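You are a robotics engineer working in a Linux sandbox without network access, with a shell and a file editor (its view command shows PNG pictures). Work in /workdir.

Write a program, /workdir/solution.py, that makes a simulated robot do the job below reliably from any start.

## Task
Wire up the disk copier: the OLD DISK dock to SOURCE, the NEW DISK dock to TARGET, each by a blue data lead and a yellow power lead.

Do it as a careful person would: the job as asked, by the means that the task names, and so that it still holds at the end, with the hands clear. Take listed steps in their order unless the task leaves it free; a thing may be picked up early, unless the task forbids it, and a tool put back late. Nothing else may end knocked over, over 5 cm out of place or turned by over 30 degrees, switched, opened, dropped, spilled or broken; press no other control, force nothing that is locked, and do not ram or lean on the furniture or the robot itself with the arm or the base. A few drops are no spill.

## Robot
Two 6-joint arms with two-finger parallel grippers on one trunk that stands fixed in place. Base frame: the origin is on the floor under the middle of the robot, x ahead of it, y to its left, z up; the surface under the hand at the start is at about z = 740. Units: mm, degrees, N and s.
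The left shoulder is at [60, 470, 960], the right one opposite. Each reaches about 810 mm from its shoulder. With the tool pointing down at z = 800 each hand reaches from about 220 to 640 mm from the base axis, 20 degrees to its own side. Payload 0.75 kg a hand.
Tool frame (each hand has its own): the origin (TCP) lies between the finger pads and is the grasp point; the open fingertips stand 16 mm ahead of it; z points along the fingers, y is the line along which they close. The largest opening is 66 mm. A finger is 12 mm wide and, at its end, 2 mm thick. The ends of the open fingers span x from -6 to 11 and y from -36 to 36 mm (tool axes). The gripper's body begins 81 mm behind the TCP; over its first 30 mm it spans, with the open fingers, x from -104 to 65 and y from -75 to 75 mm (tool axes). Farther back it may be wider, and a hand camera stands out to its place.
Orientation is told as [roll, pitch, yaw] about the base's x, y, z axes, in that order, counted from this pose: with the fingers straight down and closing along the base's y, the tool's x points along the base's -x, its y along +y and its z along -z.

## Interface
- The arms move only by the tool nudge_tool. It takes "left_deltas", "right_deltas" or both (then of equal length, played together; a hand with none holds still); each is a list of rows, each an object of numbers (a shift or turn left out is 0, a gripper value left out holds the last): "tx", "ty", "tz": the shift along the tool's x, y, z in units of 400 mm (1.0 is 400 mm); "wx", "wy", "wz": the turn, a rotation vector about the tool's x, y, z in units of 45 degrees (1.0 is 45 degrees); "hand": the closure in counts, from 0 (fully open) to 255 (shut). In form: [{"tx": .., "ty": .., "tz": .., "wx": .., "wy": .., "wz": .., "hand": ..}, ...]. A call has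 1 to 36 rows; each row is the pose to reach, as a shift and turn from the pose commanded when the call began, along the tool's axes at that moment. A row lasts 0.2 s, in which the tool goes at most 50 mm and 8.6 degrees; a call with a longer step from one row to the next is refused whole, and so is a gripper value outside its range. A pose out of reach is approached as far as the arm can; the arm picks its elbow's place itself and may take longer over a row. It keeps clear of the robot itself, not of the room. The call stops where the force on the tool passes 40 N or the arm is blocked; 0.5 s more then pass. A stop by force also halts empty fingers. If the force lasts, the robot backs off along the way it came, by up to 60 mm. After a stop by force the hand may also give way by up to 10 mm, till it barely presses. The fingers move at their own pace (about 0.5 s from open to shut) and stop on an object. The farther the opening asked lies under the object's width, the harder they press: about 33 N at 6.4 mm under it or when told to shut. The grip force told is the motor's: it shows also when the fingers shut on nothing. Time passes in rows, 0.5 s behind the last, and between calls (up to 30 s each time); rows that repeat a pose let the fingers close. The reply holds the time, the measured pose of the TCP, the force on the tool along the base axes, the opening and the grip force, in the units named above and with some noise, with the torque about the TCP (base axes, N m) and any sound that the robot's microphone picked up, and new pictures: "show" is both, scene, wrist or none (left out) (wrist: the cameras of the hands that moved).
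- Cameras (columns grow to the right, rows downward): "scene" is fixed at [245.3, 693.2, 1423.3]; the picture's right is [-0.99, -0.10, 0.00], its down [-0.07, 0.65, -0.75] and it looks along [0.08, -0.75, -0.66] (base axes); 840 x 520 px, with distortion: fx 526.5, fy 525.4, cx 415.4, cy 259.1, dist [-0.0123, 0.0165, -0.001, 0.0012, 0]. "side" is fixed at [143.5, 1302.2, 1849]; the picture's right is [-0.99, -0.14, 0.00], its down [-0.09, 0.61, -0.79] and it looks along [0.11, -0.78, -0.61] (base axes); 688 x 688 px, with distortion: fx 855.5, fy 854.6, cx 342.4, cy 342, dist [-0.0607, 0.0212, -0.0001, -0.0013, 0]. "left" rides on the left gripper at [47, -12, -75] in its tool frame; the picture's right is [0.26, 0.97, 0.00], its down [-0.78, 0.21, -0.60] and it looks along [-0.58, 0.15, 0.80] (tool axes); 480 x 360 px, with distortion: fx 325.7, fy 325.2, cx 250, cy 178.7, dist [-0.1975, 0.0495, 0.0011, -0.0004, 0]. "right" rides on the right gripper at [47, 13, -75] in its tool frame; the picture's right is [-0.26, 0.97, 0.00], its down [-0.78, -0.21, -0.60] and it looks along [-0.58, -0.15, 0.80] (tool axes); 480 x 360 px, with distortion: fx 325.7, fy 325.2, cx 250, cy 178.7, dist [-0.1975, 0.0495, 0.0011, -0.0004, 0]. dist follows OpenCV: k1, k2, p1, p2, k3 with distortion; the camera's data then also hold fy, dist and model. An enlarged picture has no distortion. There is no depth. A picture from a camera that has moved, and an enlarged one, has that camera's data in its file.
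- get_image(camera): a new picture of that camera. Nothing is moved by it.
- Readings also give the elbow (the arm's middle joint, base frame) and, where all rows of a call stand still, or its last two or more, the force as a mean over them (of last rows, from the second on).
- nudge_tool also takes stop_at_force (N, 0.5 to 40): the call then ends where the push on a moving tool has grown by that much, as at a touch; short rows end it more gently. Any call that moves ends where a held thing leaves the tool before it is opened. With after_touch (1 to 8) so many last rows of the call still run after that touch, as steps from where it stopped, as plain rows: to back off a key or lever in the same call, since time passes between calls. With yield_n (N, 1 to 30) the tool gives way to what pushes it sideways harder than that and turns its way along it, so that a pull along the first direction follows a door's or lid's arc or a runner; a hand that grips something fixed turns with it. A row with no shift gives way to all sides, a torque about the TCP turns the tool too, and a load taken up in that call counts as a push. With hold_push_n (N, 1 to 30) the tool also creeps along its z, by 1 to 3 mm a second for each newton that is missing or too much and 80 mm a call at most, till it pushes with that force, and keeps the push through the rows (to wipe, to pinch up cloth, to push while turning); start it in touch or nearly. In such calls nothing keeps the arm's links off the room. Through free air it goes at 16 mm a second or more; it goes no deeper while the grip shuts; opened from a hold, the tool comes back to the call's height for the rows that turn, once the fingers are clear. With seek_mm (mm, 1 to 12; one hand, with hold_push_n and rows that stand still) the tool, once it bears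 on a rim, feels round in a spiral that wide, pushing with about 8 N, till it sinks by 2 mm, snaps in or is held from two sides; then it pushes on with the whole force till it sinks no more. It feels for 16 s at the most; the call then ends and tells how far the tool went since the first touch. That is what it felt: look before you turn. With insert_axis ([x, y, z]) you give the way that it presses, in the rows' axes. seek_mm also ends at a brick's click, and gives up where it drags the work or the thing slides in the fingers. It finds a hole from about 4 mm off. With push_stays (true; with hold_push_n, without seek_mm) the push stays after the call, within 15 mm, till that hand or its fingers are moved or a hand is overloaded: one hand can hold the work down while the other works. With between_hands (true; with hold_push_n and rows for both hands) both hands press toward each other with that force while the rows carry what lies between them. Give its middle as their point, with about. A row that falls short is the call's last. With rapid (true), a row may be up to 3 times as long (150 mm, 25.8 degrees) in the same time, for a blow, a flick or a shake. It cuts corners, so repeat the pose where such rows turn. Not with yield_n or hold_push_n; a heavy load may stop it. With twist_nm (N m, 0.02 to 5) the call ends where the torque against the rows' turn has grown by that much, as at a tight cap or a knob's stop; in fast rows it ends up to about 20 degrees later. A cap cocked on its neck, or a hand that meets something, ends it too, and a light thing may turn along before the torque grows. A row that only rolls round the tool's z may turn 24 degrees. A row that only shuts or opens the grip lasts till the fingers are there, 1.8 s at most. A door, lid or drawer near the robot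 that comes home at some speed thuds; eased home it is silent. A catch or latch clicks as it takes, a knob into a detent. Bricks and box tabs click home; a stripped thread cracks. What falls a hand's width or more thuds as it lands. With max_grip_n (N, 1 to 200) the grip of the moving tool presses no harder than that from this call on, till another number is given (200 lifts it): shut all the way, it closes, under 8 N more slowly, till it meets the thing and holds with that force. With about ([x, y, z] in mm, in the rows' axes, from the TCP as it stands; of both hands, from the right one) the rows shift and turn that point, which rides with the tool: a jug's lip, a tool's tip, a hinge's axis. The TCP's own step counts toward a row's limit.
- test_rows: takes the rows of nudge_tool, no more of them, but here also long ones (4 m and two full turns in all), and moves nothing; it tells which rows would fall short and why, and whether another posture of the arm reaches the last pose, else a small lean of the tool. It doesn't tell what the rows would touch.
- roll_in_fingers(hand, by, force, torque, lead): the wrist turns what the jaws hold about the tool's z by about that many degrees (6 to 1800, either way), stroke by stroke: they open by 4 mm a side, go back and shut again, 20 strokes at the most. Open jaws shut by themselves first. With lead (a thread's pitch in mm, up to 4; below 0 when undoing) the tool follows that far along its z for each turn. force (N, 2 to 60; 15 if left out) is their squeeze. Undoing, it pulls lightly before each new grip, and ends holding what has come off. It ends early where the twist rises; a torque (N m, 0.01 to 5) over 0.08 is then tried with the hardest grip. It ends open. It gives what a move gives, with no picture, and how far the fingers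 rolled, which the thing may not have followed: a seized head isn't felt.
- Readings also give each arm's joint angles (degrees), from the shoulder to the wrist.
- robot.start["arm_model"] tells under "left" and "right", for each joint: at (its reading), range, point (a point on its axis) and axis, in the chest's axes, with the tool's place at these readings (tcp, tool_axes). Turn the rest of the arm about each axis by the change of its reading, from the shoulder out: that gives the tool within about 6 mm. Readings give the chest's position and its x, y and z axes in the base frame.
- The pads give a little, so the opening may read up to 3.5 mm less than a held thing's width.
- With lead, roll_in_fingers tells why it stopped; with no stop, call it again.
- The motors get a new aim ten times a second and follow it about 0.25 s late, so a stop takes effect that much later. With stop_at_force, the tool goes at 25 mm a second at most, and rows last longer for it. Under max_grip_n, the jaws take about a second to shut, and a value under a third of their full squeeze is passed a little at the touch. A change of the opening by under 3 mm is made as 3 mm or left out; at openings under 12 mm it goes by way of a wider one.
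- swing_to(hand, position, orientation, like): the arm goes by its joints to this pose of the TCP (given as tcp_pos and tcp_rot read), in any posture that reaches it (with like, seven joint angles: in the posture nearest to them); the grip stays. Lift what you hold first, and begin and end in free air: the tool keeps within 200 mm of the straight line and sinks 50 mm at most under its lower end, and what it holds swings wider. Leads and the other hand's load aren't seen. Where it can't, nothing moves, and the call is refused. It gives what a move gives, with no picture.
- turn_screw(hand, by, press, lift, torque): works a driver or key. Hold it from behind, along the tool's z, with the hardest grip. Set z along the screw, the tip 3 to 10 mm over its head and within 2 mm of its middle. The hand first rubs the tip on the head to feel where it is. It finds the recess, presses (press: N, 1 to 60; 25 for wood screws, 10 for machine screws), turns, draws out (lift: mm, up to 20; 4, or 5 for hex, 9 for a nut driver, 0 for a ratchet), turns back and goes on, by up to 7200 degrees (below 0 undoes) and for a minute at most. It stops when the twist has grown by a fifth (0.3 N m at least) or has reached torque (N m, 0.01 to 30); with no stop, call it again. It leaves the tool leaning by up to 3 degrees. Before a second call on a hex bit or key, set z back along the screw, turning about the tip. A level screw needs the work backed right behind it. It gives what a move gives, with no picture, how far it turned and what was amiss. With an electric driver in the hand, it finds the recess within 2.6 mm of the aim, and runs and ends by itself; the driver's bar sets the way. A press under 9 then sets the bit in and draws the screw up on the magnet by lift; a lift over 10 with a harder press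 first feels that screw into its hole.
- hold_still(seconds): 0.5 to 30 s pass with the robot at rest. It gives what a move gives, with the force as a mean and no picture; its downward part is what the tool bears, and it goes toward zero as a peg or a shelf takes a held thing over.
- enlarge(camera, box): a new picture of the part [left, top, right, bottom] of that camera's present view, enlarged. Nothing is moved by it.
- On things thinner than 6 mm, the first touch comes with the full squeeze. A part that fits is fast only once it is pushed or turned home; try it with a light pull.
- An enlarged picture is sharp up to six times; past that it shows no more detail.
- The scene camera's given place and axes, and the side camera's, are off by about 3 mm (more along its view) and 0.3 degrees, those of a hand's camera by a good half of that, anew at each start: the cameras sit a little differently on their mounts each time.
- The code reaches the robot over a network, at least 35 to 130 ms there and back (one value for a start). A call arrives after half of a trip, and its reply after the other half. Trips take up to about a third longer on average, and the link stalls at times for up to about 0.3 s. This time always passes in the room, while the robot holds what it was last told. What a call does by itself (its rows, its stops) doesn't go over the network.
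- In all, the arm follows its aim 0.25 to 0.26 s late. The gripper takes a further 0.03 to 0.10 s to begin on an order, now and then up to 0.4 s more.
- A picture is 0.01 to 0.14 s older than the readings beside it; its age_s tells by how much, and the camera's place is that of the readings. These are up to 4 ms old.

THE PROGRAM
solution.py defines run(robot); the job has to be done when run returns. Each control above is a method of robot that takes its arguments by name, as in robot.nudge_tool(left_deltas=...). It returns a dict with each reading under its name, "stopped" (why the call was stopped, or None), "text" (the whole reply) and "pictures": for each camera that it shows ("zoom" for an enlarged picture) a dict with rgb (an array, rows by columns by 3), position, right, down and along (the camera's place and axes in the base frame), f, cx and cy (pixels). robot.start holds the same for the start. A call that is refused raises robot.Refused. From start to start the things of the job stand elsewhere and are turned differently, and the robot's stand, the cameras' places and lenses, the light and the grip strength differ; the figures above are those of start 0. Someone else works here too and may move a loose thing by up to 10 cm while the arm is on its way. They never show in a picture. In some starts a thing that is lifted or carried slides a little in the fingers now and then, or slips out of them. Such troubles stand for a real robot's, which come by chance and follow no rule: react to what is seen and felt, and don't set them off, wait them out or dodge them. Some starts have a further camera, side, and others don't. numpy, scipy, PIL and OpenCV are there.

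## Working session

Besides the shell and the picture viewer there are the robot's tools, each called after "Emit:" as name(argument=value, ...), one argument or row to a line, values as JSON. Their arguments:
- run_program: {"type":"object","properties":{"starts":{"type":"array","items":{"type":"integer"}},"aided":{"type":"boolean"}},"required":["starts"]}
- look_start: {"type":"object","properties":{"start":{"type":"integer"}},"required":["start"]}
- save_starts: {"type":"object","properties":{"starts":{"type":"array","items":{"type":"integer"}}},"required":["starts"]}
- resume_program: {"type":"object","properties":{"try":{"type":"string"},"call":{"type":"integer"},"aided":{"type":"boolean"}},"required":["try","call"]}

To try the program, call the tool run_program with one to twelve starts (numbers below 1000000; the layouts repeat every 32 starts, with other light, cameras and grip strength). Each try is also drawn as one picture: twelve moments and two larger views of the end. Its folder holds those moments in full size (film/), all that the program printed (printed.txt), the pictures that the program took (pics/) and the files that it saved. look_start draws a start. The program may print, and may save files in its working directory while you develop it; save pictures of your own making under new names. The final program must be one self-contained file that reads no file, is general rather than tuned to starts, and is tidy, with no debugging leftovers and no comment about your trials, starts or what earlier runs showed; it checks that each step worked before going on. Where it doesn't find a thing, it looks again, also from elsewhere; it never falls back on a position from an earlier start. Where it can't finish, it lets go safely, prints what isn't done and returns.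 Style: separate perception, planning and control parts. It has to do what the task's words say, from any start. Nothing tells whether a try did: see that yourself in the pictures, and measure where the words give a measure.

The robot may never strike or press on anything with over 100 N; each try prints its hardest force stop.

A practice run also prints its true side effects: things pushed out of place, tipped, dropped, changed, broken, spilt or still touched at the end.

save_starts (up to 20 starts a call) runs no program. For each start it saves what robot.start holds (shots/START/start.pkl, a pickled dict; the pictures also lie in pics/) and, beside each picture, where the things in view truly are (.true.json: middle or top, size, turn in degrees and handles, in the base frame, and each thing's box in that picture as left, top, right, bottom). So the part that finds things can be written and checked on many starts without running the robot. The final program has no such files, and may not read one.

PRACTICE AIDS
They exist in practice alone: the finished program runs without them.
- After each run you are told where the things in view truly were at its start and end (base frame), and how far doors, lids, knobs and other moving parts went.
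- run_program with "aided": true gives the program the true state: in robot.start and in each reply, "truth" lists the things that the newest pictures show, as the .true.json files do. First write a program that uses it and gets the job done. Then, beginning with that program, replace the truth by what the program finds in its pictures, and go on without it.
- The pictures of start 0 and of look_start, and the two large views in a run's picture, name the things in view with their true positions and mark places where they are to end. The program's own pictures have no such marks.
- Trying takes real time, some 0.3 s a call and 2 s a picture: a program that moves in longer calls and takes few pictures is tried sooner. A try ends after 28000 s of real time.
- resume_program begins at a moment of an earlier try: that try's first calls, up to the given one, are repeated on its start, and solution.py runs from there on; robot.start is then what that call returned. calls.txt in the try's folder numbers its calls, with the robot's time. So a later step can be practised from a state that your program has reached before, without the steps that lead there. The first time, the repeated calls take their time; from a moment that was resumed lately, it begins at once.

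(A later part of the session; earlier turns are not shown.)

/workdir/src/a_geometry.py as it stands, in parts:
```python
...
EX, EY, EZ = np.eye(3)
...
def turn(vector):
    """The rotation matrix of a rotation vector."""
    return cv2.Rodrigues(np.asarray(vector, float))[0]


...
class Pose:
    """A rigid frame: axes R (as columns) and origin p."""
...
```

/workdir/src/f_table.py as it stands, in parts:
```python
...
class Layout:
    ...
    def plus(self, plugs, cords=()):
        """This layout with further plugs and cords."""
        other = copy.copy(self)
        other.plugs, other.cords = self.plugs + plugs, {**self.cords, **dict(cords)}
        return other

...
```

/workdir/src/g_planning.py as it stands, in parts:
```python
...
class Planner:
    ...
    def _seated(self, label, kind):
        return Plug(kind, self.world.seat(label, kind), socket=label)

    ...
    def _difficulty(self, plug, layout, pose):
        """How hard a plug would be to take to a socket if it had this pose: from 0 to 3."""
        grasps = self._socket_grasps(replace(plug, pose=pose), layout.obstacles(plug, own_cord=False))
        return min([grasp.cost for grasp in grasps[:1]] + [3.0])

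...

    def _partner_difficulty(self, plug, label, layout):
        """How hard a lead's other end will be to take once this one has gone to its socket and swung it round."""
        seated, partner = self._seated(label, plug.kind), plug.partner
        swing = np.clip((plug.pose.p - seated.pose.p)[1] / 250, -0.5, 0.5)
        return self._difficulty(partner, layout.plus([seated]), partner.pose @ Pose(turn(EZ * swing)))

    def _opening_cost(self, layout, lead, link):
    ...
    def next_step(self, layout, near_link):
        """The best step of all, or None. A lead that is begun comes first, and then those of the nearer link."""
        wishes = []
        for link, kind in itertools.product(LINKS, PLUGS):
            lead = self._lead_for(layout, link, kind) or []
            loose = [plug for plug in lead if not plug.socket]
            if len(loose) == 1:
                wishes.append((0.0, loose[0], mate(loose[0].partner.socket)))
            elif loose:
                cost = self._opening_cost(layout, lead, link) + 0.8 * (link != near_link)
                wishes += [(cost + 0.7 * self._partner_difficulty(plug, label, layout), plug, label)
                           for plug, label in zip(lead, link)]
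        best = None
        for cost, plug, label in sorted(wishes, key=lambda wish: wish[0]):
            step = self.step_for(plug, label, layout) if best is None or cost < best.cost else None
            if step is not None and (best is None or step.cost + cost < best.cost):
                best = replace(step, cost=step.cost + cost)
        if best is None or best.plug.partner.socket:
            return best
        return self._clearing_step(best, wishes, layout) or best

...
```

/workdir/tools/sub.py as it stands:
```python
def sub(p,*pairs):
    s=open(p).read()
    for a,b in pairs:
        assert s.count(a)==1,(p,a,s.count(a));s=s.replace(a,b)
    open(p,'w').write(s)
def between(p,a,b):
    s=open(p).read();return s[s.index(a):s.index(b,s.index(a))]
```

```bash
cd /workdir && cat src/j_job.py && cat src/i_skills.py
```

```text
# ======================================================================================
# The job
# ======================================================================================

class Job:
    """Finds the boxes, then looks, plans and moves one plug at a time until all four leads are home."""

    ROUNDS = 60
    # The places from which the left hand looks over the table (the right one opposite), and its swings there.
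    EYES = [(280, 90, 1110), (330, 150, 1080), (240, 60, 1060)]
    SWINGS = np.radians([22, 0, -26, -50])
    NEAR_LINKS = dict(zip(SIDES, LINKS))

    def __init__(self, robot):
        self.robot = robot
        self.world = World({side: Kinematics(robot.start, side) for side in SIDES})
        self.arms = {side: Arm(robot, self.world, side) for side in SIDES}
        self.planner = Planner(self.world)
        self.parked, self.layout, self.finished = set(), None, False
        # The links and kinds that are seen to be joined by one lead, and the sockets whose plugs are seen to be home.
        self.wired, self.home = set(), set()
        # The hand that looks next, whether it was called over for a step, and the looks since the last step.
        self.side, self.called_over, self.fruitless = "left", False, 0

    def lift(self, side):
        arm = self.arms[side]
        if arm.tool.p[2] < TABLE_Z + 140:
            arm.move(backed(arm.tool, 60))

    def park(self, side):
        if side not in self.parked:
            self.lift(side)
            self.arms[side].travel(tool_pose([300, 400 * SIDES[side], TABLE_Z + 280]), opening=FULL_OPENING)
            self.arms[side].renew_command()
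            self.parked.add(side)

    def take_turn(self, side):
        """Gives one arm the table to itself."""
        self.park(other_side(side))
        self.parked.discard(side)
        return self.arms[side]

    def survey(self, side):
        """Finds the copier and the dock on this side by their print, and learns the arm's errors from them."""
        arm, sign, world = self.take_turn(side), SIDES[side], self.world
        self.lift(side)
        for x, y in ((330, 200), (300, 100), (300, 300)):
            if not arm.calibrated:
                arm.travel(tool_pose([x, sign * y, TABLE_Z + 200], -15 * DEG), opening=FULL_OPENING)
                arm.calibrate(arm.look())
        names = []
        for faces, places in ((["old dock", "new dock"], (250, 340, 160)), (["copier"], (40, 130, -30))):
            for x, y in itertools.product((350, 300, 390), places):
                arm.travel(self.planner.reachable(side, tool_pose([x, sign * y, TABLE_Z + 150], 20 * DEG)), opening=FULL_OPENING)
                arm.settle()
                name = world.discover(arm.look(), faces)
                if name is not None:
                    names.append(name)
                    break
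        for name in reversed(names):
            for offset, lean, yaw in (((-95, 45, 65), 25, -15), ((-110, 5, 105), 12, 20)):
                place = world.face(name).p + np.multiply(offset, [1, sign, 1])
                arm.move(self.planner.reachable(side, tool_pose(place, lean * DEG, sign * yaw * DEG)))
                arm.settle()
                world.observe(arm.look())

    def look_over_table(self, side, eye):
        """Maps the leads from one point, and notes which are in their sockets."""
        arm, sign, views = self.take_turn(side), SIDES[side], []
        turns = [turn(EX * sign * swing) @ tool_pose([0, 0, 0], -20 * DEG).R for swing in self.SWINGS]
        poses = [Pose(axes, np.multiply(eye, [1, sign, 1]) - axes @ arm.mount.p) for axes in turns]
        self.lift(side)
        for pose in poses:
            arm.travel(pose, opening=FULL_OPENING)
            views.append(arm.look())
        self.layout = Layout(TableMap([self.world.shot(view) for view in views]), self.world, self.layout)
        for crossing in self.layout.crossings():
            self.layout.buried.append(self._lower_lead(arm, poses, crossing))
        arm.renew_command()
        near, filled = self.NEAR_LINKS[side], {(plug.socket, plug.kind) for plug in self.layout.plugs}
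        self.home -= {(label, kind) for label in near for kind in PLUGS} - filled
        self.wired = {(link, kind) for link, kind in self.wired if link != near} | self.layout.wired()

    def _lower_lead(self, arm, poses, crossing):
        """A plug of the lead that lies below at a crossing."""
        first, second = crossing.plugs
        if first.kind != second.kind:
            return second if self.layout.first_shows_whole(crossing) else first
        arm.move(max(poses, key=lambda pose: room_in_view(arm.lens, (pose @ arm.mount).inverse()(crossing.point))))
        shot = self.world.shot(arm.zoom(arm.tool.inverse()(crossing.point), 14))
        return second if first_is_on_top(shot, first.kind, crossing.point, crossing.ways) else first

    def _handler(self, side, kind):
        return Handler(self.take_turn(side), self.planner, kind)

    def carry_out(self, step):
        plug, handler = step.plug, self._handler(step.side, step.plug.kind)
        try:
            for revisions in itertools.count():
                if plug.socket or step.grasp.by_cord or handler.examine(step, self.layout.table.eye):
                    break
                revised = self.planner.step_for(plug, step.label, self.layout)
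                if revised is None or revisions == 2:
                    raise Setback("the plug lies out of the fingers' reach")
                step, handler = revised, self._handler(revised.side, plug.kind)
            self.planner.note_move(step)
            if handler.perform(step, self.layout):
                self.home.add((step.label, plug.kind))
        except TROUBLES as trouble:
            print(f"Trying again: {trouble}")
            self.planner.note_failure(step)
            handler.recover(step, self.layout)

    def check_all(self):
        """Looks at each plug from near by, and pushes home any that stands out."""
        self.home = set()
        for label, kind in sorted(SOCKETS, key=lambda socket: self.world.socket(*socket).p[1]):
            handler = self._handler(self.planner.side_for(label, kind), kind)
            try:
                if handler.make_sure(label):
                    self.home.add((label, kind))
            except TROUBLES:
                handler.recover()
        self.wired = {(link, kind) for link, kind in self.wired if all((label, kind) in self.home for label in link)}
        self.finished = not self.undone()

    def _choose_step(self):
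        """The step to take after a look over the table; None if it is better to look again."""
        step = self.planner.next_step(self.layout, self.NEAR_LINKS[self.side])
        if step is None and self.fruitless >= 3:
            step = self.planner.undoing_step(self.layout)
        if step is None:
            self.fruitless += 1
            self.side = other_side(self.side) if self.fruitless % 2 else self.side
        elif self.layout.doubt[step.plug.kind] and step.plug.partner.socket and self.fruitless < 2:
            self.fruitless += 1
        elif step.label not in self.NEAR_LINKS[self.side] and not self.called_over:
            self.side, self.called_over = other_side(self.side), True
        else:
            return step
        return None

    def _round(self):
        """Looks over the table and takes one step, or checks the finished work."""
        if self.world.doubted:
            self.world.forget_doubted()
            for side in reversed(SIDES):
                self.survey(side)
            if self.world.doubted:
                self.fruitless += 4
                return
        self.look_over_table(self.side, self.EYES[self.fruitless % len(self.EYES)])
        if len(self.wired) == len(LINKS) * len(PLUGS):
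            self.fruitless += 1
            self.check_all()
            return
        step = self._choose_step()
        if step is not None:
            self.carry_out(step)
            self.side = next(side for side, link in self.NEAR_LINKS.items() if step.label in link)
            self.called_over, self.fruitless = False, 0

    def work(self):
        for _ in range(self.ROUNDS):
            try:
                self._round()
            except TROUBLES as trouble:
                print(f"Looking again: {trouble}")
                self.fruitless += 1
                for arm in self.arms.values():
                    arm.rest()
            if self.finished or self.fruitless > 8:
                return

    def undone(self):
        return [f"{kind} lead between {link[0]} and {link[1]}" for link in LINKS for kind in PLUGS
                if (link, kind) not in self.wired or any((label, kind) not in self.home for label in link)]


def run(robot):
    job = Job(robot)
    try:
        job.work()
    except robot.Refused as trouble:
        print(f"Stopping: {trouble}")
    for side in SIDES:
        with suppress(Setback, robot.Refused):
            job.park(side)
    undone = job.undone()
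    print("Not done: " + "; ".join(undone) if undone else "All four leads are plugged in.")
# ======================================================================================
# Control: handling one plug
# ======================================================================================

class Handler:
    """Takes one plug with one hand and plugs it in or lays it down, checking each stage."""

    RUN_UP = 16.0
    # Where to aim, across and up from the socket's middle, at each new touch.
    AIMS = [(0, 0), (0, 0), (0, 1.1), (0, -1.1), (1.1, 0), (-1.1, 0), (1.3, 1.6), (-1.3, 1.6), (1.3, -1.6), (-1.3, -1.6)]
    # The rising push (N), and how deep the nose has to be after each (mm) if it has found the hole.
    PUSHES = [(4, 1.3), (9, 2.0), (14, 2.8), (18, 3.2), (22, 3.5), (26, 3.5), (30, 3.5), (33, 3.5)]
    BOTTOMING_FORCE, MOST_PULL = 20, 25
    ENTERED_DEPTH = 4.5
    # A plug is home within the first gap (mm), and has yet to snap in if it stands out by more than the second.
    HOME_GAP, SNAP_GAP = 1.3, 1.8

    def __init__(self, arm, planner, kind):
        self.arm, self.world, self.planner = arm, arm.world, planner
        self.kind, self.shape = kind, PLUGS[kind]
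        # The plug's pose in the tool's axes: as it was taken, and as it was last seen.
        self.first_hold = self.hold = None
        self.carrying = False

    @property
    def holding(self):
        diagonal = np.hypot(self.shape.width, self.shape.height)
        return self.hold is not None and self.shape.height - 3.5 < self.arm.opening < diagonal

    @property
    def tip(self):
        """The held plug's tip in the tool's axes."""
        return self.hold @ Pose(p=self.shape.tip)

    def _shot_of(self, pose, radius):
        """An enlarged shot of a plug."""
        self.arm.settle()
        return self.world.shot(self.arm.zoom(self.arm.tool.inverse()(pose(-4 * EX)), radius))

    def examine(self, step, eye):
        """Measures a loose plug's pose from near by; tells whether it lies as the step supposes."""
        plug, tool = step.plug, step.grasp.tool
        self.arm.travel(backed(tool, ENTRY_DISTANCE), opening=36)
        self.arm.move(backed(tool, 45), pace=25)
        shot = self._shot_of(plug.pose, 30)
        pose = locate_loose_plug(shot, plug)
        if pose is None:
            shots = [self._shot_of(plug.pose, 42)]
            self.arm.move(self.planner.other_viewpoint(self.arm.side, backed(tool, 45)), opening=FULL_OPENING)
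            pose = search_loose_plug(shots + [self._shot_of(plug.pose, 42)], plug, eye)
            self.arm.move(backed(tool, ENTRY_DISTANCE), opening=36)
        if pose is None:
            raise Setback("the plug isn't where it was")
        was_on_edge, plug.pose = plug.on_edge, pose
        change = tool.twist_to(grip_frame(plug) @ step.grasp.hold.inverse())
        return np.linalg.norm(change[:3]) < 10 and np.linalg.norm(change[3:]) < 14 * DEG and plug.on_edge == was_on_edge

    def _shut_at(self, tool, opening):
        """Brings the open fingers to a pose, by a way that is rehearsed just short of it, and shuts them."""
        run_up = -tool.R[:, 2] * self.RUN_UP
        trim = self.arm.rehearse(backed(tool, self.RUN_UP), run_up, 1.0 + (opening - self.shape.width) / 15, 4, opening)
        self.arm.approach(tool.moved(trim), run_up)
        shortfall = tool.p - self.arm.tool.p
        if np.linalg.norm(shortfall) > 5.5:
            raise Setback("something is in the fingers' way")
        if shortfall @ tool.R[:, 2] > 1.5:
            self.arm.rest()
        self.arm.grip(0)

    def _close_on(self, frame, middle, hold, opening):
        """Shuts the fingers on a plug that has its middle here, coming to it as to one with this frame."""
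        self._shut_at(frame @ hold.inverse(), opening)
        self.first_hold = self.hold = pinched(self.arm.tool.inverse() @ Pose(frame.R, middle))
        if not self.holding:
            raise Setback("the fingers didn't shut on the plug")

    def _sits_square(self):
        return -3.5 < self.arm.opening - self.shape.width < -0.4

    def _square_up(self):
        """Rocks a plug that is caught by its corners, under a light grip, so that it settles between the pads."""
        plug = self.arm.tool @ self.hold
        self.arm.grip(0, max_grip_n=3)
        try:
            self.arm.move(*(plug @ Pose(turn(EX * angle * DEG)) @ self.hold.inverse() for angle in (9, -9, 6, -6, 0)))
        finally:
            self.arm.grip(0, max_grip_n=200)

    def pick_up(self, step, lift):
        plug = step.plug
        self._close_on(grip_frame(plug), plug.pose.p, step.grasp.hold, step.grasp.opening)
        if step.spot is None and not self._sits_square():
            self._square_up()
        self.carrying = True
        self.arm.move(self.arm.tool.shifted(lift), pace=20, stop_at_force=self.MOST_PULL)
        if not self.holding:
            raise Setback("the plug has slipped out")

    def drag(self, step):
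        """Pinches a plug's cord and draws the plug along the table to the step's spot."""
        grasp = step.grasp
        self.arm.travel(backed(grasp.tool, ENTRY_DISTANCE), opening=grasp.opening)
        self._shut_at(grasp.tool, grasp.opening)
        if not 0.5 < self.arm.opening < 3 * self.shape.cord_radius:
            raise Setback("the fingers didn't shut on the cord")
        way = [tool.shifted(DRAG_HEIGHT * EZ) for tool in (grasp.tool, step.spot @ grasp.hold.inverse())]
        self.arm.move(*way, stop_at_force=self.MOST_PULL)
        self._release()
        self.arm.move(backed(self.arm.tool, ENTRY_DISTANCE), pace=25)

    def pull_out(self, step):
        """Draws a plug out of the socket that it is in."""
        label = step.plug.socket
        gap = self.gap(label)
        if gap is None:
            raise Setback("the plug isn't in its socket")
        pose = self.world.seat(label, self.kind) @ Pose(p=-gap * EX)
        self._close_on(pose, pose.p, step.grasp.hold, step.grasp.opening)
        self._withdraw(label)
        self.carrying = True

    def _release(self):
        self.hold, self.carrying = None, False
        self.arm.grip(min(max(self.arm.opening, self.shape.width) + 12, FULL_OPENING))

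    def lay_down(self, spot):
        tool = spot.shifted(EZ) @ self.hold.inverse()
        if self.arm.tool.p[2] < TABLE_Z + 75 and self.arm.tool.p[0] > self.world.front - 50:
            self.arm.move(self.arm.tool.shifted(-20 * EX), pace=15)
        self.arm.travel(backed(tool, ENTRY_DISTANCE), pace=25)
        self.arm.move(backed(tool, 20), pace=20)
        self.arm.move(tool.moved(-backed(tool, 20).twist_to(self.arm.tool)), pace=8)
        self._release()
        self.arm.move(backed(self.arm.tool, ENTRY_DISTANCE), pace=25)

    def _measure_hold(self):
        if not self.holding:
            raise Setback("the plug has slipped out")
        view = self.arm.zoom(self.hold(-3 * EX), 20)
        hold = locate_held_plug(view, self.kind, self.first_hold)
        if hold is None or not self._sits_square():
            raise Setback("the plug sits askew in the fingers")
        if is_overlaid(view, self.kind, hold):
            raise Setback("another cord has come along with the plug")
        self.hold = hold

    def _find_socket(self, label):
        """Corrects a socket's place by a new picture of the face that it is in."""
        name = face_with(label)
        self.arm.settle()
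        if name not in self.world.observe(self.arm.look()):
            self.world.doubted.add(name)
            raise Setback(f"the {name} isn't where it was")

    def _sight(self, label):
        """Finds the socket and the held plug anew; returns the tool's pose with the plug's tip at the mouth."""
        self._find_socket(label)
        self._measure_hold()
        if self.planner.socket_cost(self.arm.side, label, self.kind, self.hold) == np.inf:
            raise Setback("held like this, the plug can't go in")
        return self.world.socket(label, self.kind) @ self.tip.inverse()

    def _depth(self, label):
        """Where the held plug's tip is, in the axes of a socket's mouth."""
        return (self.world.socket(label, self.kind).inverse() @ self.arm.tool)(self.tip.p)

    def _push_home(self, label, tool, pushes):
        """Pushes ever harder along the socket till the plug snaps in and bottoms out; false if it hasn't entered."""
        inward = self.world.socket(label, self.kind).R[:, 0]

        def push(force):
            self.arm.push(tool.shifted(inward * max(self._depth(label)[0], 3)), inward * force, self.tip.p)
            return self._depth(label)[0]

        for force, least_depth in pushes:
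            depth = push(force)
            if self.arm.heard("snap") or depth > self.shape.nose_length + 1.5:
                push(self.BOTTOMING_FORCE)
                return True
            if depth < least_depth or not self.holding:
                return False
        return depth > self.ENTERED_DEPTH

    def _withdraw(self, label):
        """Draws the held plug straight out of a socket."""
        outward = -self.world.socket(label, self.kind).R[:, 0]
        self.arm.rest()
        for force in (6, 12, 17, 21, 25, 28, 31):
            if self._depth(label)[0] > 2.5 and self.holding:
                self.arm.push(self.arm.tool, outward * force, self.tip.p)
        self.arm.rest()
        if self._depth(label)[0] > 2.5:
            self.carrying = False
            raise Setback("the plug is stuck in the socket")

    def plug_in(self, label):
        socket = self.world.socket(label, self.kind)
        inward, run_up = socket.R[:, 0], -socket.R[:, 0] * self.RUN_UP
        self._measure_hold()
        self.arm.travel((socket @ self.tip.inverse()).shifted(38 * EZ - 50 * inward), pace=25)
        self._measure_hold()
        self.arm.move((socket @ self.tip.inverse()).shifted(-26 * inward), pace=15)
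        trim = self.arm.rehearse(self._sight(label).shifted(-7 * inward), run_up, 0.8, 5)
        for aim in self.AIMS:
            tool = self._sight(label).shifted(socket.R[:, 1:] @ aim)
            self.arm.approach(tool.shifted(3 * inward).moved(trim), run_up)
            miss = socket.R[:, 1:] @ (self._depth(label)[1:] - aim)
            if self._push_home(label, tool.moved(trim), self.PUSHES):
                return self._leave_in_socket()
            self._withdraw(label)
            trim[:3] -= 0.7 * miss
            self.arm.approach(tool.shifted(-7 * inward).moved(trim), run_up)
        raise Setback("the plug doesn't find the socket")

    def _leave_in_socket(self):
        self.arm.rest()
        self._release()
        self.arm.move(backed(self.arm.tool, 45), pace=15)

    def gap(self, label):
        """Looks from near by how far a plug stands out of its socket; None if it isn't in it."""
        hold = self.planner.socket_hold(self.arm.side, label, self.kind)
        self.arm.travel(backed(self.world.seat(label, self.kind) @ hold.inverse(), 45), opening=FULL_OPENING)
        self._find_socket(label)
        seat = self.world.seat(label, self.kind)
        return gap_to_seat(self._shot_of(seat, 24), self.kind, seat)

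    def make_sure(self, label):
        """Pushes a plug home again if it stands out; tells whether it is home now."""
        for attempt in range(4):
            gap = self.gap(label)
            home = gap is not None and gap < self.HOME_GAP + 0.3 * attempt
            if home or gap is None or attempt == 3:
                return home
            pose = self.world.seat(label, self.kind) @ Pose(p=-gap * EX)
            self._close_on(pose, pose.p, self.planner.socket_hold(self.arm.side, label, self.kind), self.shape.width + 14)
            self._push_home(label, self.world.socket(label, self.kind) @ self.tip.inverse(),
                            [(force, -5) for force, _ in self.PUSHES[2:] if gap > self.SNAP_GAP or force < 25])
            self._leave_in_socket()

    def perform(self, step, layout):
        """Carries out a step; tells whether it has brought the plug home."""
        if step.grasp.by_cord:
            self.drag(step)
            return False
        if step.plug.socket:
            self.pull_out(step)
        else:
            self.pick_up(step, self.planner.lift_for(step, layout))
        if step.spot is not None:
            self.lay_down(step.spot)
            return False
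        self.plug_in(step.label)
        return self.make_sure(step.label)

    def recover(self, step=None, layout=None):
        """After a setback: lays a plug that is carried on a clear spot, and draws the hand clear."""
        self.arm.rest()
        with suppress(Setback):
            if self.carrying and self.holding:
                spot = self.planner.spot_for(step, layout, self.arm.tool, self.hold)
                self.lay_down(spot or grip_frame(step.plug))
        self.arm.rest()
        self._release()
        with suppress(Setback):
            self.arm.move(backed(self.arm.tool, max(0.0, TABLE_Z + 110 - self.arm.tool.p[2])), pace=20)
```

```bash
cd /workdir && cat src/f_table.py && cat tools/replan2.py && cat dev/hooks.py && cat build.sh
```

```text
# ======================================================================================
# Perception: the leads on the table
# ======================================================================================

def room_in_view(view, points):
    """How far points (in the camera's axes) show from the picture's edge and from the open fingers, in radians."""
    pixels, rays = view.pixels(points), points[..., :2] / np.maximum(points[..., 2:], 1e-3)
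    room = np.minimum(pixels, [view.width - 1, view.height - 1] - pixels).min(axis=-1) / view.K[0, 0]
    for sign in (-1, 1):
        corners = view.mount.inverse()(finger_corners(FULL_OPENING, sign))
        hull = cv2.convexHull((corners[:, :2] / corners[:, 2:]).astype(np.float32))[:, 0]
        normals = np.array([unit(side[::-1] * [1, -1]) for side in np.roll(hull, -1, axis=0) - hull])
        room = np.minimum(room, (rays @ normals.T - (hull * normals).sum(axis=1)).max(axis=-1) - 0.025)
    return room * (np.abs(rays).max(axis=-1) < 1.2)


class TableMap:
    """The table seen from one point and drawn from above, one pixel a mm: rows run along x, columns along y."""

    CORNER = np.array([140.0, -520.0])
    SHAPE = (430, 1040)
    LEVEL = TABLE_Z + 4

    def __init__(self, shots):
        self.eye = np.mean([camera.p for _, camera in shots], axis=0)
        grid = np.dstack([*np.indices(self.SHAPE), np.zeros(self.SHAPE)]) + [*self.CORNER, self.LEVEL]
        colours, weights = 0, 0
        for view, camera in shots:
            points = camera.inverse()(grid)
            weight = np.clip(room_in_view(view, points), 0, 0.3) ** 4
            colours = colours + view.sample(view.rgb.astype(np.float32), view.pixels(points), 0.0) * weight[..., None]
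            weights = weights + weight
        self.seen = weights > 1e-10
        self.rgb = (colours / np.maximum(weights, 1e-10)[..., None]).astype(np.float32)

    def cell(self, points):
        """Where points in space show in the map."""
        points = np.asarray(points, float)
        share = (self.eye[2] - self.LEVEL) / (self.eye[2] - points[..., 2:])
        return self.eye[:2] + (points[..., :2] - self.eye[:2]) * share - self.CORNER

    def place(self, cells, height):
        """The points at a height that show in these cells."""
        height = np.broadcast_to(height, np.shape(cells)[:-1])[..., None]
        share = (self.eye[2] - height) / (self.eye[2] - self.LEVEL)
        return np.concatenate([self.eye[:2] + (cells + self.CORNER - self.eye[:2]) * share, height], axis=-1)

    def tinted(self, kind):
        """How much more each cell has the colour of this kind of lead than the ground round it."""
        tints = np.maximum(tint(self.rgb, kind), -0.08) * self.seen
        return cv2.morphologyEx(tints.astype(np.float32), cv2.MORPH_TOPHAT, np.ones((35, 35), np.uint8))


def value_at(image, cells):
    return ndimage.map_coordinates(image, np.moveaxis(cells, -1, 0), order=1)


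@dataclass(eq=False)
class Plug:
    """A plug, the label of the socket that it is in, and the other end of its lead."""
    kind: str
    pose: Pose
    score: float = 1.3
    socket: str = None
    partner: "Plug" = None

    @property
    def heading(self):
        return np.arctan2(self.pose.R[1, 0], self.pose.R[0, 0])

    @property
    def tail(self):
        return self.pose(PLUGS[self.kind].tail)

    @property
    def roll(self):
        """How far it is rolled about its length from lying flat, either way up."""
        return wrapped(2 * np.arctan2(self.pose.R[2, 1], self.pose.R[2, 2])) / 2

    @property
    def on_edge(self):
        return self.kind == "data" and bool(abs(self.roll) > 60 * DEG)


def plug_template(shape, heading):
    """Weighs a plug's body and boot against the ground round them."""
    x, y = np.indices((65, 65)) - 32.0
    along, across = x * np.cos(heading) + y * np.sin(heading), np.abs(y * np.cos(heading) - x * np.sin(heading))
    end, side = shape.length / 2, shape.width / 2
    zones = [(1.0, 0, end - 0.5, 0, side - 0.5), (0.3, -end - 6, 5, 0, 2), (-0.3, end + 6, 3, 0, side),
             (-0.5, 0, end - 2, side + 6.5, 2.5), (-0.2, -end - 7, 3, 8.5, 2)]
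    template = 0
    for weight, middle, half_length, offset, half_width in zones:
        zone = np.clip(half_length + 0.5 - np.abs(along - middle), 0, 1)
        zone = zone * np.clip(half_width + 0.5 - np.abs(across - offset), 0, 1)
        template = template + weight * zone / zone.sum()
    return template.astype(np.float32)


def find_loose_plugs(table, kind, colour, covered, front):
    """The places that look like a plug lying before the boxes, best first; other leads may cover a part of it."""
    shape, headings = PLUGS[kind], np.arange(0, 360, 5) * DEG
    best, way = np.zeros(table.SHAPE, np.float32), np.zeros(table.SHAPE)
    for heading in headings:
        template = plug_template(shape, heading)
        score = sum(cv2.filter2D(image, -1, weights, borderType=cv2.BORDER_CONSTANT) for image, weights in
                    ((colour, template), (0.6 * covered * (1 - colour), np.maximum(template, 0))))
        way[score > best] = heading
        best = np.maximum(best, score)
    best[int(front - 5 - table.CORNER[0]):] = 0
    cells, plugs = np.dstack(np.indices(table.SHAPE)), []
    while len(plugs) < 6 and best.max() > 0.97:
        cell = np.unravel_index(np.argmax(best), best.shape)
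        pose = Pose(turn(EZ * way[cell]), table.place(np.array(cell), TABLE_Z + shape.height / 2))
        plugs.append(Plug(kind, pose, float(best[cell])))
        offsets = np.abs((cells - cell) @ pose.R[:2, :2] + [4, 0])
        best[(offsets[..., 0] < shape.length) & (offsets[..., 1] < shape.width * 0.8)] = 0
    return plugs


def follow_cord(table, support, start, ends):
    """The smoothest ways along the colour from one plug's tail to the others': their costs and their cells."""
    step, bends = 4.0, np.radians([-26, -16, -9, -4, 0, 4, 9, 16, 26])
    tails = table.cell([plug.tail for plug in ends])
    cells, headings, costs = table.cell([start.tail]), np.array([start.heading + np.pi]), np.zeros(1)
    trail, arrivals = [(cells, None)], {}
    for count in range(1, int(1.3 * CORD_LENGTH / step)):
        headings = (headings[:, None] + bends).ravel()
        cells = np.repeat(cells, len(bends), axis=0) + step * np.c_[np.cos(headings), np.sin(headings)]
        costs = (costs[:, None] + (bends / (11 * DEG)) ** 2).ravel() + 5 * (1 - value_at(support, cells))
        order = np.argsort(costs)
        states = np.floor(np.c_[cells / 1.5, wrapped(headings) / (7 * DEG)][order]) @ [1e6, 1e2, 1]
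        kept = order[np.sort(np.unique(states, return_index=True)[1])[:1500]]
        cells, headings, costs = cells[kept], headings[kept], costs[kept]
        trail.append((cells, kept // len(bends)))
        for plug, tail in zip(ends, tails):
            length = CORD_LENGTH + 18 * (bool(start.socket) + bool(plug.socket))
            mismatch = (max(0.0, abs(count * step - length) - 20) / 8) ** 2
            total = (costs + mismatch + ((cells - tail) ** 2).sum(axis=1) / 3 ** 2
                     + (wrapped(headings - plug.heading) / (14 * DEG)) ** 2)
            if total.min() < arrivals.get(plug, (np.inf,))[0]:
                arrivals[plug] = total.min(), count, np.argmin(total)
    ways = {}
    for plug, (cost, count, index) in arrivals.items():
        way = []
        for cells, parents in trail[count::-1]:
            way.append(cells[index])
            index = None if parents is None else parents[index]
        ways[plug] = cost, np.array(way[::-1])
    return ways


def cord_heights(start, end, count):
    """The heights of evenly spaced points of a cord: it hangs down from a plug that is in a socket."""
    run, lift = np.linspace(0, CORD_LENGTH, count), np.zeros(count)
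    stretched = start.socket and end.socket and np.linalg.norm(start.tail - end.tail) > 200
    lowest = SOCKET_HEIGHT / 2 - 2 if stretched else 0.0
    for plug, distance in ((start, run), (end, run[::-1])):
        if plug.socket:
            share = np.cos(np.minimum(distance / 170, 1) * np.pi / 2) ** 2
            lift = np.maximum(lift, lowest + (SOCKET_HEIGHT - 2 - lowest) * share)
    return TABLE_Z + 2 + lift


@dataclass
class Crossing:
    """Two leads, each named by one of its plugs, the point where they cross, and each one's way there."""
    plugs: tuple
    point: np.ndarray
    ways: list


class Layout:
    """All the plugs in a map of the table, paired by their cords, and the points that a finger might meet."""

    # The scores of what looks like a plug, and what it costs to leave it unexplained.
    UNPAIRED_COSTS = (0.97, 1.1, 1.3), (0, 50, 90)

    def __init__(self, table, world, earlier=None):
        self.table, self.plugs, self.buried, self.cords, self.doubt = table, [], [], {}, {}
        self.tints = {kind: table.tinted(kind) for kind in PLUGS}
        for kind, own in self.tints.items():
            covered = np.clip((sum(self.tints.values()) - own - 0.06) / 0.16, 0, 1)
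            solid = np.clip((own - 0.1) / 0.15, 0, 1)
            faint = cv2.GaussianBlur(np.clip((own - 0.04) / 0.16, 0, 1) + 0.7 * covered, (0, 0), 1.2)
            plugs = self._seated_plugs(world, kind, np.minimum(solid + 0.55 * covered, 1))
            plugs += find_loose_plugs(table, kind, solid, covered, world.front)
            self._pair(kind, plugs, np.maximum(np.minimum(faint / 0.85, 1), 0.5 * ~table.seen), earlier)
        self.strays = self._strays(sum(self.tints.values()) > 0.25)

    def _seated_plugs(self, world, kind, colour):
        poses = {label: world.seat(label, kind) for link in LINKS for label in link}
        spine = np.linspace(-10, 6, 9)[:, None] * EX
        colour = ndimage.maximum_filter(colour, 7)
        return [Plug(kind, pose, socket=label) for label, pose in poses.items()
                if value_at(colour, self.table.cell(pose(spine))).mean() > 0.8]

    def _pair(self, kind, plugs, support, earlier):
        """Picks the two leads that explain the plugs best, and notes by how much they beat the next choice."""
        ways = {}
        for i, start in enumerate(plugs[:-1]):
            for end, way in follow_cord(self.table, support, start, plugs[i + 1:]).items():
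                ways[start, end] = way
        choices = []
        for pairs in itertools.chain(*(itertools.combinations(ways, count) for count in range(3))):
            ends = [plug for pair in pairs for plug in pair]
            if len(set(ends)) == len(ends):
                cost = sum(ways[pair][0] + self._surprise(pair, earlier) for pair in pairs)
                cost += sum(np.interp(plug.score, *self.UNPAIRED_COSTS) for plug in plugs if plug not in ends)
                choices.append((cost, pairs))
        choices.sort(key=lambda choice: choice[0])
        self.doubt[kind] = len(choices) > 1 and choices[1][0] - choices[0][0] < 12
        self.choices = getattr(self, "choices", {}); self.choices[kind] = [round(c[0]) for c in choices[:3]], [(round(ways[p][0]), 4 * len(ways[p][1]) - 4) for p in choices[0][1]]
        for start, end in choices[0][1]:
            start.partner, end.partner = end, start
            cells = ways[start, end][1]
            self.cords[start] = self.table.place(cells, cord_heights(start, end, len(cells)))
        self.plugs += [plug for plug in plugs if plug.partner or plug.socket or plug.score > 1.15]

    @staticmethod
    def _surprise(pair, earlier):
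        """A cost for joining two plugs that lie where they lay before, when they were ends of different leads."""
        if earlier is None:
            return 0.0
        before = [next((old for old in earlier.plugs if old.kind == plug.kind
                        and np.linalg.norm(old.pose.p - plug.pose.p) < 15), None) for plug in pair]
        known = [old for old in before if old is not None and old.partner is not None]
        return 0.0 if len(known) == 2 and known[0].partner is known[1] else 6.0 * len(known)

    def plus(self, plugs, cords=()):
        """This layout with further plugs and cords."""
        other = copy.copy(self)
        other.plugs, other.cords = self.plugs + plugs, {**self.cords, **dict(cords)}
        return other

    def cord_from(self, plug):
        """The points of a plug's cord, beginning at its tail."""
        return self.cords[plug] if plug in self.cords else self.cords[plug.partner][::-1]

    def leads(self, kind):
        """The leads of a kind, from left to right, each as its left and its right plug."""
        pairs = [sorted((plug, plug.partner), key=lambda end: -end.pose.p[1]) for plug in self.cords if plug.kind == kind]
        return sorted(pairs, key=lambda pair: -sum(end.pose.p[1] for end in pair))

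    def wired(self):
        """The links and kinds whose two sockets are joined by one lead."""
        return {(link, kind) for link in LINKS for kind in PLUGS for lead in self.leads(kind)
                if {plug.socket for plug in lead} == set(link)}

    def crossings(self):
        """Where two leads cross that are both still unplugged."""
        lines = {plug: np.vstack([np.linspace(plug.pose(EX * 12), plug.tail, 10), cord,
                                  np.linspace(plug.partner.tail, plug.partner.pose(EX * 12), 10)])
                 for plug, cord in self.cords.items() if not plug.socket and not plug.partner.socket}
        for plugs in itertools.combinations(lines, 2):
            first, second = (lines[plug] for plug in plugs)
            gaps = np.linalg.norm(first[:, None, :2] - second[:, :2], axis=2)
            i, j = np.unravel_index(np.argmin(gaps), gaps.shape)
            if gaps[i, j] < 3.5:
                yield Crossing(plugs, (first[i] + second[j]) / 2,
                               [unit(line[:k + 5][-1] - line[max(k - 4, 0)]) for line, k in ((first, i), (second, j))])

    def first_shows_whole(self, crossing):
        """At a crossing of two colours: whether the first lead is the one that has no gap there."""
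        least = []
        for plug, way in zip(crossing.plugs, crossing.ways):
            along, across = np.arange(-9, 10)[:, None, None] * way, np.arange(-3, 4)[:, None] * np.cross(EZ, way)
            least.append(value_at(self.tints[plug.kind], self.table.cell(crossing.point + along + across)).max(axis=1).min())
        return least[0] > least[1]

    def _strays(self, coloured):
        """Coloured points that belong to no known plug or cord."""
        known = np.zeros(self.table.SHAPE, np.uint8)
        lines = [(cord, 13) for cord in self.cords.values()]
        lines += [(plug.pose([PLUGS[plug.kind].tail, EX * 12]), 29) for plug in self.plugs]
        for points, width in lines:
            cv2.polylines(known, [np.int32(self.table.cell(points)[:, ::-1])], False, 1, width)
        cells = 2.0 * np.argwhere((coloured & (known == 0))[::2, ::2])
        return self.table.place(cells, TABLE_Z + 2)

    def obstacles(self, target, own_cord=True):
        """Balls round all else that lies about: x, y, z, radius, and how firmly each stands in the way."""
        parts = [(self.strays, 2.0, 0.35)]
        for plug, cord in self.cords.items():
            if target in (plug, plug.partner):
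                cord = cord[np.linalg.norm(cord - target.tail, axis=1) > 25] if own_cord else cord[:0]
            cells, lift = self.table.cell(cord), cord[:, 2] - TABLE_Z - 2
            near_socket = (lift / SOCKET_HEIGHT) ** 6
            parts += [(self.table.place(cells, TABLE_Z + 2 + lift * share), 2.5, 0.35) for share in (0.7, 1.25)]
            parts.append((cord, 2.5, 0.35 + 1.5 * near_socket))
        for plug in self.plugs:
            if plug is not target:
                shape, firmness = PLUGS[plug.kind], 3.0 if plug.socket else 1.0
                body = [(x, y * (shape.width / 2 - 5), 0) for x in np.linspace(-10, 10, 5) for y in (-1, 1)]
                parts += [(plug.pose(body), 5.5, firmness), (plug.pose(np.outer([-22, -17, 17, 21], EX)), 4.0, firmness)]
        return np.vstack([np.transpose(np.broadcast_arrays(*points.T, *rest)) for points, *rest in parts])


import sys,time,re;sys.path[:0]=['/workdir/tools']
from lay import *
def st(r): return r and '%.1f %s%s>%s%s%s g%.1f'%(r.cost,r.plug.kind[0],r.plug.pose.p[:2].round().astype(int).tolist(),r.label[0],' @%s'%r.spot.p[:2].round().astype(int).tolist() if r.spot else '',' CORD' if r.grasp.by_cord else ' HIGH' if abs(r.grasp.hold.p[2]-(16+4.8-PLUGS[r.plug.kind].height/2))<.01 else '',r.grasp.cost)
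for a in sys.argv[1:]:
    run,_,sel=a.partition(':');M=[k for k in kload(run) if k['tag']=='map']
    blocks=re.split(r'\n\d+ MAP ',open(f'runs/{run}/log.txt').read())[1:]
    for i in ([int(x) for x in sel.split(',')] if sel else range(len(M))):
        b=blocks[i];old=re.search(r"STEP \(([\d.]+), '(\w)\w+', array\(\[ *(\d+)\., +(-?\d+)\.,.*?'(?:left|right)', '(\w)[\w ]+', (None|\(array)(.*)",b)
        if not old or (not sel and float(old[1])<1.0): continue
        m=M[i];w=mkworld(m['state']);L=Layout(TableMap(list(zip(m['views'],m['cams']))),w)
        for k,x,y in re.findall(r'lower (\w+) \[ *(\d+)\. +(-?\d+)\.',b): L.buried.append(min([p for p in L.plugs if p.kind==k],key=lambda p:np.hypot(*(p.pose.p[:2]-[int(x),int(y)]))))
        t=time.time();r=Planner(w).next_step(L,LINKS[m['views'][0].side=='right'])
        same=r and r.plug.kind[0]==old[2] and abs(r.plug.pose.p[1]-int(old[4]))<8 and (r.spot is None)==(old[6]=='None') and r.grasp.by_cord==('CORD' in old[7]) and 'HIGH' not in st(r)
        if sel or not same: print(run[4:],i,'old',old[1],old[2],old[3],old[4],old[5],'' if old[6]=='None' else 'CORD' if 'CORD' in old[7] else 'move','| new',st(r),'%.0fs'%(time.time()-t),flush=True)
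import time as _time
LOG=open('log.txt','w');ROB=[None]
def log(*a): print(len(ROB[0].log)-1,*a,file=LOG,flush=True)
def extra(o): return [l for l in o['text'].split('\n') if not l.startswith(('left_','right_','chest','clock','stops so','left joints allow','right joints allow'))]
def hook(owner,name,after):
    f=owner[name] if isinstance(owner,dict) else getattr(owner,name)
    def g(*a,**k):
        r=f(*a,**k);after(r,*a,**k);return r
    if isinstance(owner,dict): owner[name]=g
    else: setattr(owner,name,g)
def ang(H): return np.round(turn_vector(H.R@turn(EY*np.pi))/DEG,1)
G=globals();SHARE=[0];SUM=[]
def _bf(r,*a,**k): SHARE[0]=round(r[1],2)
hook(G,'best_fit',_bf)
def _ll(r,shot,plug):
    keep('loose',n=len(ROB[0].log)-1,view=shot[0],cam=shot[1],kind=plug.kind,prior=plug.pose,pose=r);log('  loose',SHARE[0],r and r.p-plug.pose.p,r and turn_vector(plug.pose.R.T@r.R)/DEG)
hook(G,'locate_loose_plug',_ll)
def _sl(r,shots,plug,eye):
    keep('search',n=len(ROB[0].log)-1,views=[s[0] for s in shots],cams=[s[1] for s in shots],kind=plug.kind,prior=plug.pose,eye=eye,pose=r);log('  SEARCH',SHARE[0],r and r.p-plug.pose.p,r and turn_vector(plug.pose.R.T@r.R)/DEG)
hook(G,'search_loose_plug',_sl)
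def _ft(r,shot,kind,point,ways):
    keep('cross',n=len(ROB[0].log)-1,view=shot[0],cam=shot[1],kind=kind,point=point,ways=ways,first=r)
hook(G,'first_is_on_top',_ft)
hook(Job,'_lower_lead',lambda r,s,arm,poses,c:log('  CROSS',c.point.round(),'lower',r.kind,r.pose.p.round()))
_sa=Handler._shut_at
def _sa2(s,tool,opening):
    g=s.arm.grip
    def grip(o,**k):
        log('  short',(tool.p-s.arm.tool.p)@tool.R);g(o,**k)
    s.arm.grip=grip
    try: _sa(s,tool,opening)
    finally: del s.arm.grip
Handler._shut_at=_sa2
hook(Handler,'_square_up',lambda r,s:log('  SQUARED',s.arm.opening))
def _lh(r,v,kind,hold):
    keep('held',n=len(ROB[0].log)-1,view=v,kind=kind,prior=hold,pose=r);log('  held',SHARE[0],r and r.p,r and ang(r))
hook(G,'locate_held_plug',_lh)
def _gs(r,shot,kind,seat):
    keep('gap',n=len(ROB[0].log)-1,view=shot[0],cam=shot[1],kind=kind,seat=seat,gap=r);log('  gap',SHARE[0],kind,r and round(r,2))
hook(G,'gap_to_seat',_gs)
hook(TableMap,'__init__',lambda r,s,shots:setattr(s,'src',([x[0] for x in shots],[x[1] for x in shots])))
def _ly(r,s,table,world,earlier=None):
    keep('map',n=len(ROB[0].log)-1,views=table.src[0],cams=table.src[1],state=world.state.copy(),cov=world.covariance.copy(),lj=world.last_joints.copy())
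    log('MAP',table.src[0][0].side,s.choices,len(s.strays),[(p.kind[0],int(p.pose.p[0]),int(p.pose.p[1]),round(p.heading/DEG),round(p.score,2)) for p in s.plugs if not p.socket])
hook(Layout,'__init__',_ly)
def st(r): return r and (round(float(r.cost),2),r.plug.kind,r.plug.pose.p.round(),round(r.plug.roll/DEG),r.side,r.label,r.spot and (r.spot.p.round(),round(np.arctan2(r.spot.R[1,0],r.spot.R[0,0])/DEG)),'CORD' if r.grasp.by_cord else '',r.grasp.hold.p.round(1),ang(r.grasp.hold)[1],r.grasp.opening,round(float(r.grasp.cost),2))
hook(Planner,'next_step',lambda r,s,lay,near:log('STEP',st(r)))
hook(Planner,'undoing_step',lambda r,s,lay:log('UNDO',st(r)))
def _pu(r,s,step,lift): log('  PICKED',st(step));abs(lift[0])<1e-6 and log('  UP');SUM.append(step.plug.kind[0]+('move' if step.spot else step.label)[0])
hook(Handler,'pick_up',_pu)
hook(Handler,'drag',lambda r,s,step:(log('  DRAGGED',st(step)),SUM.append(step.plug.kind[0]+'drag')))
hook(World,'discover',lambda r,s,v,n:log('discover',v.side,r,r and s.face(r).p))
hook(World,'observe',lambda r,s,v:log('  obs',r,tw(s.error(v.side,v.joints))))
hook(Arm,'rehearse',lambda r,s,pose,*a,**k:log('  rehearsed',tw(pose.twist_to(s.tool))[:3],'trim',tw(r),'q',(s.joints/DEG).round()))
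hook(Arm,'grip',lambda r,s,o,**k:o==0 and not k and log('  grip',s.opening,s.reply[s.side+'_gripper_force'],s.force))
def _pl(r,s,*a,**k):
    if extra(s.reply): log('  !',extra(s.reply))
hook(Arm,'_play',_pl)
_ph=Handler._push_home
def _ph2(s,label,tool,pushes):
    tr=[s._depth(label).round(1).tolist()];p=s.arm.push
    def push(pose,F,pt): p(pose,F,pt);tr.append((round(np.linalg.norm(F)),round(s._depth(label)[0],1),round(-s.arm.force[0])))
    s.arm.push=push
    try: r=_ph(s,label,tool,pushes)
    finally: del s.arm.push
    log('  PUSH',s.arm.side,label,s.kind,r,str(tr).replace('np.float64',''),'end',s._depth(label),s.arm.force);SUM.append('' if r else 'x');return r
Handler._push_home=_ph2
_print=print
def print(*a,**k):
    if 'file' not in k: log('SAY',*a)
    _print(*a,**k)
_run=run
def run(robot):
    resumed='arm_model' not in robot.start or robot.start['clock']>1
    ROB[0]=robot=Rec(robot);t=_time.time()
    if resumed:
        st=dict(pickle.load(open('/workdir/runs/'+open('/workdir/dev/resume.txt').read().strip()+'/calls.pkl','rb'))[0][2]);pics={}
        for s in SIDES:
            o=robot.r.hold_still(seconds=0.5)
            robot.r.swing_to(hand=s,position=o[s+'_tcp_pos'],orientation=o[s+'_tcp_rot'],like=o[s+'_joint angles'])
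        o=robot.r.hold_still(seconds=0.7)
        for s in SIDES: pics[s]=robot.r.get_image(camera=s)['pictures'][s]
        st.update(o);st['pictures']=pics;robot.start=st;robot.log[0]=('start',{},st)
    try: _run(robot)
    finally: dump(robot);_print(' '.join(filter(None,SUM)),'real %d s'%(_time.time()-t))
cd /workdir; cat src/*.py dev/dbg.py dev/hooks.py "$@" > solution.py; python3 -m py_compile solution.py
```

```bash
cd /workdir && python3 - <<'E'
import sys;sys.path[:0]=['tools']
from sub import sub
sub('src/g_planning.py',
('''    def _partner_difficulty(self, plug, label, layout):
        """How hard a lead's other end will be to take once this one has gone to its socket and swung it round."""
        seated, partner = self._seated(label, plug.kind), plug.partner
        swing = np.clip((plug.pose.p - seated.pose.p)[1] / 250, -0.5, 0.5)
        return self._difficulty(partner, layout.plus([seated]), partner.pose @ Pose(turn(EZ * swing)))
''','''    def _partner_hindrance(self, plug, label, layout):
        """How much harder a lead's other end will be to take once this one has gone to its socket and swung it round."""
        seated, partner = self._seated(label, plug.kind), plug.partner
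        swing = np.clip((plug.pose.p - seated.pose.p)[1] / 250, -0.5, 0.5)
        later = self._difficulty(partner, layout.plus([seated]), partner.pose @ Pose(turn(EZ * swing)))
        return max(0.0, later - self._difficulty(partner, layout, partner.pose))
'''),
('0.7 * self._partner_difficulty(','0.7 * self._partner_hindrance('))
E
sh build.sh; ls runs | tail -32 | tr '\n' ' '; time python3 tools/replan2.py $(ls runs | grep '^026_')
```

```text
022_start32 022_start36 022_start37 022_start38 022_start39 022_start43 022_start47 022_start49 022_start50 022_start51 023_start36 024_start36 025_start20 025_start21 025_start22 025_start23 025_start25 025_start26 025_start27 025_start28 025_start29 025_start30 026_start42 026_start44 026_start52 026_start54 026_start58 026_start60 026_start61 026_start62 026_start68 026_start75 start44 2 old 1.5 d 434 147 O  | new 2.3 d[463, 29]>S g0.8 1s
start54 0 old 1.68 p 377 192 S  | new 1.7 d[398, 153]>O g0.0 1s
start54 2 old 1.5 d 397 151 O  | new 1.5 d[399, 30]>S g0.0 1s
start58 5 old 2.29 d 426 -33 T  | new 2.3 p[464, -257]>T g0.0 0s
start60 0 old 3.0 p 406 186 S  | new 3.0 d[454, -42]>T g0.0 1s
start60 2 old 4.8 p 417 -124 T  | new 3.0 d[454, -42]>T g0.0 1s
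start60 5 old 3.22 d 375 -48 S  | new 3.0 d[466, -159]>N g1.2 2s
start61 2 old 3.07 d 408 41 S  | new 3.5 d[388, 160]>O @[429, 258] g1.2 2s
start61 5 old 3.91 p 428 -145 T  | new 1.3 p[428, -145]>T @[429, -71] g0.0 2s
start61 6 old 3.27 p 430 -142 T  | new 1.1 p[430, -142]>T @[429, -51] g0.0 2s
start68 0 old 3.36 d 380 -17 S  | new 2.3 d[421, 37]>T @[377, -56] g0.0 2s
start68 4 old 3.88 p 397 -210 N  | new 0.8 d[463, -76]>N @[427, -157] g0.0 2s
start68 5 old 3.08 p 398 -212 N  | new 0.8 d[463, -75]>N @[427, -157] g0.0 2s
start68 6 old 2.57 p 377 -97 T  | new 1.5 p[377, -97]>T @[377, -68] HIGH g0.8 0s
start68 7 old 2.32 p 380 -63 T move | new 1.5 p[380, -63]>T @[377, -28] HIGH g0.8 2s
start68 15 old 1.59 d 428 -277 N CORD | new 0.8 d[428, -277]>N g0.5 0s
start68 16 old 2.37 d 427 -273 N  | new 1.3 d[427, -273]>N @[427, -277] g0.6 0s
Still running in the background as job /tmp/bash_jobs.1000/1bd67999ca40 (pid 7931).
```

```bash
cd /workdir && sleep 60; cat /tmp/bash_jobs.1000/1bd67999ca40/stdout | tail -8; cat /tmp/bash_jobs.1000/1bd67999ca40/stderr; top -bn1 | head -12
```

```text
start68 5 old 3.08 p 398 -212 N  | new 0.8 d[463, -75]>N @[427, -157] g0.0 2s
start68 6 old 2.57 p 377 -97 T  | new 1.5 p[377, -97]>T @[377, -68] HIGH g0.8 0s
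start68 7 old 2.32 p 380 -63 T move | new 1.5 p[380, -63]>T @[377, -28] HIGH g0.8 2s
start68 15 old 1.59 d 428 -277 N CORD | new 0.8 d[428, -277]>N g0.5 0s
start68 16 old 2.37 d 427 -273 N  | new 1.3 d[427, -273]>N @[427, -277] g0.6 0s
start68 22 old 3.8 d 431 -182 N  | new 2.3 d[431, -182]>N @[393, -155] CORD g0.5 1s
start68 24 old 3.63 d 443 -169 N  | new 3.3 d[443, -169]>N @[421, -137] CORD g0.6 1s
start68 25 old 3.76 d 442 -172 N  | new 3.1 d[442, -172]>N @[418, -141] CORD g0.6 1s
top - 10:28:17 up 12:21,  0 users,  load average: 1.04, 0.93, 0.77
Tasks: 82 total, 2 running, 80 sleep, 0 d-sleep, 0 stopped, 0 zombie
%Cpu(s): 51.2 us,  0.0 sy,  0.0 ni, 48.8 id,  0.0 wa,  0.0 hi,  0.0 si,  0.0 st 
MiB Mem :   3984.7 total,   2977.0 free,    893.0 used,    356.7 buff/cache     
MiB Swap:      0.0 total,      0.0 free,      0.0 used.   3091.7 avail Mem 

  PID USER      PR  NI    VIRT    RES    SHR S  %CPU  %MEM     TIME+ COMMAND
 7943 agent     20   0 1071148 607776  53064 R  99.2  14.9  11:07.31 python3.13
    1 root      10 -10   65960  13916  10072 S   0.0   0.3   2:10.15 process_a+
    2 root      20   0       0      0      0 S   0.0   0.0   0:00.01 kthreadd
    3 root      20   0       0      0      0 S   0.0   0.0   0:00.00 pool_work+
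    4 root       0 -20       0      0      0 I   0.0   0.0   0:00.00 kworker/R+
```

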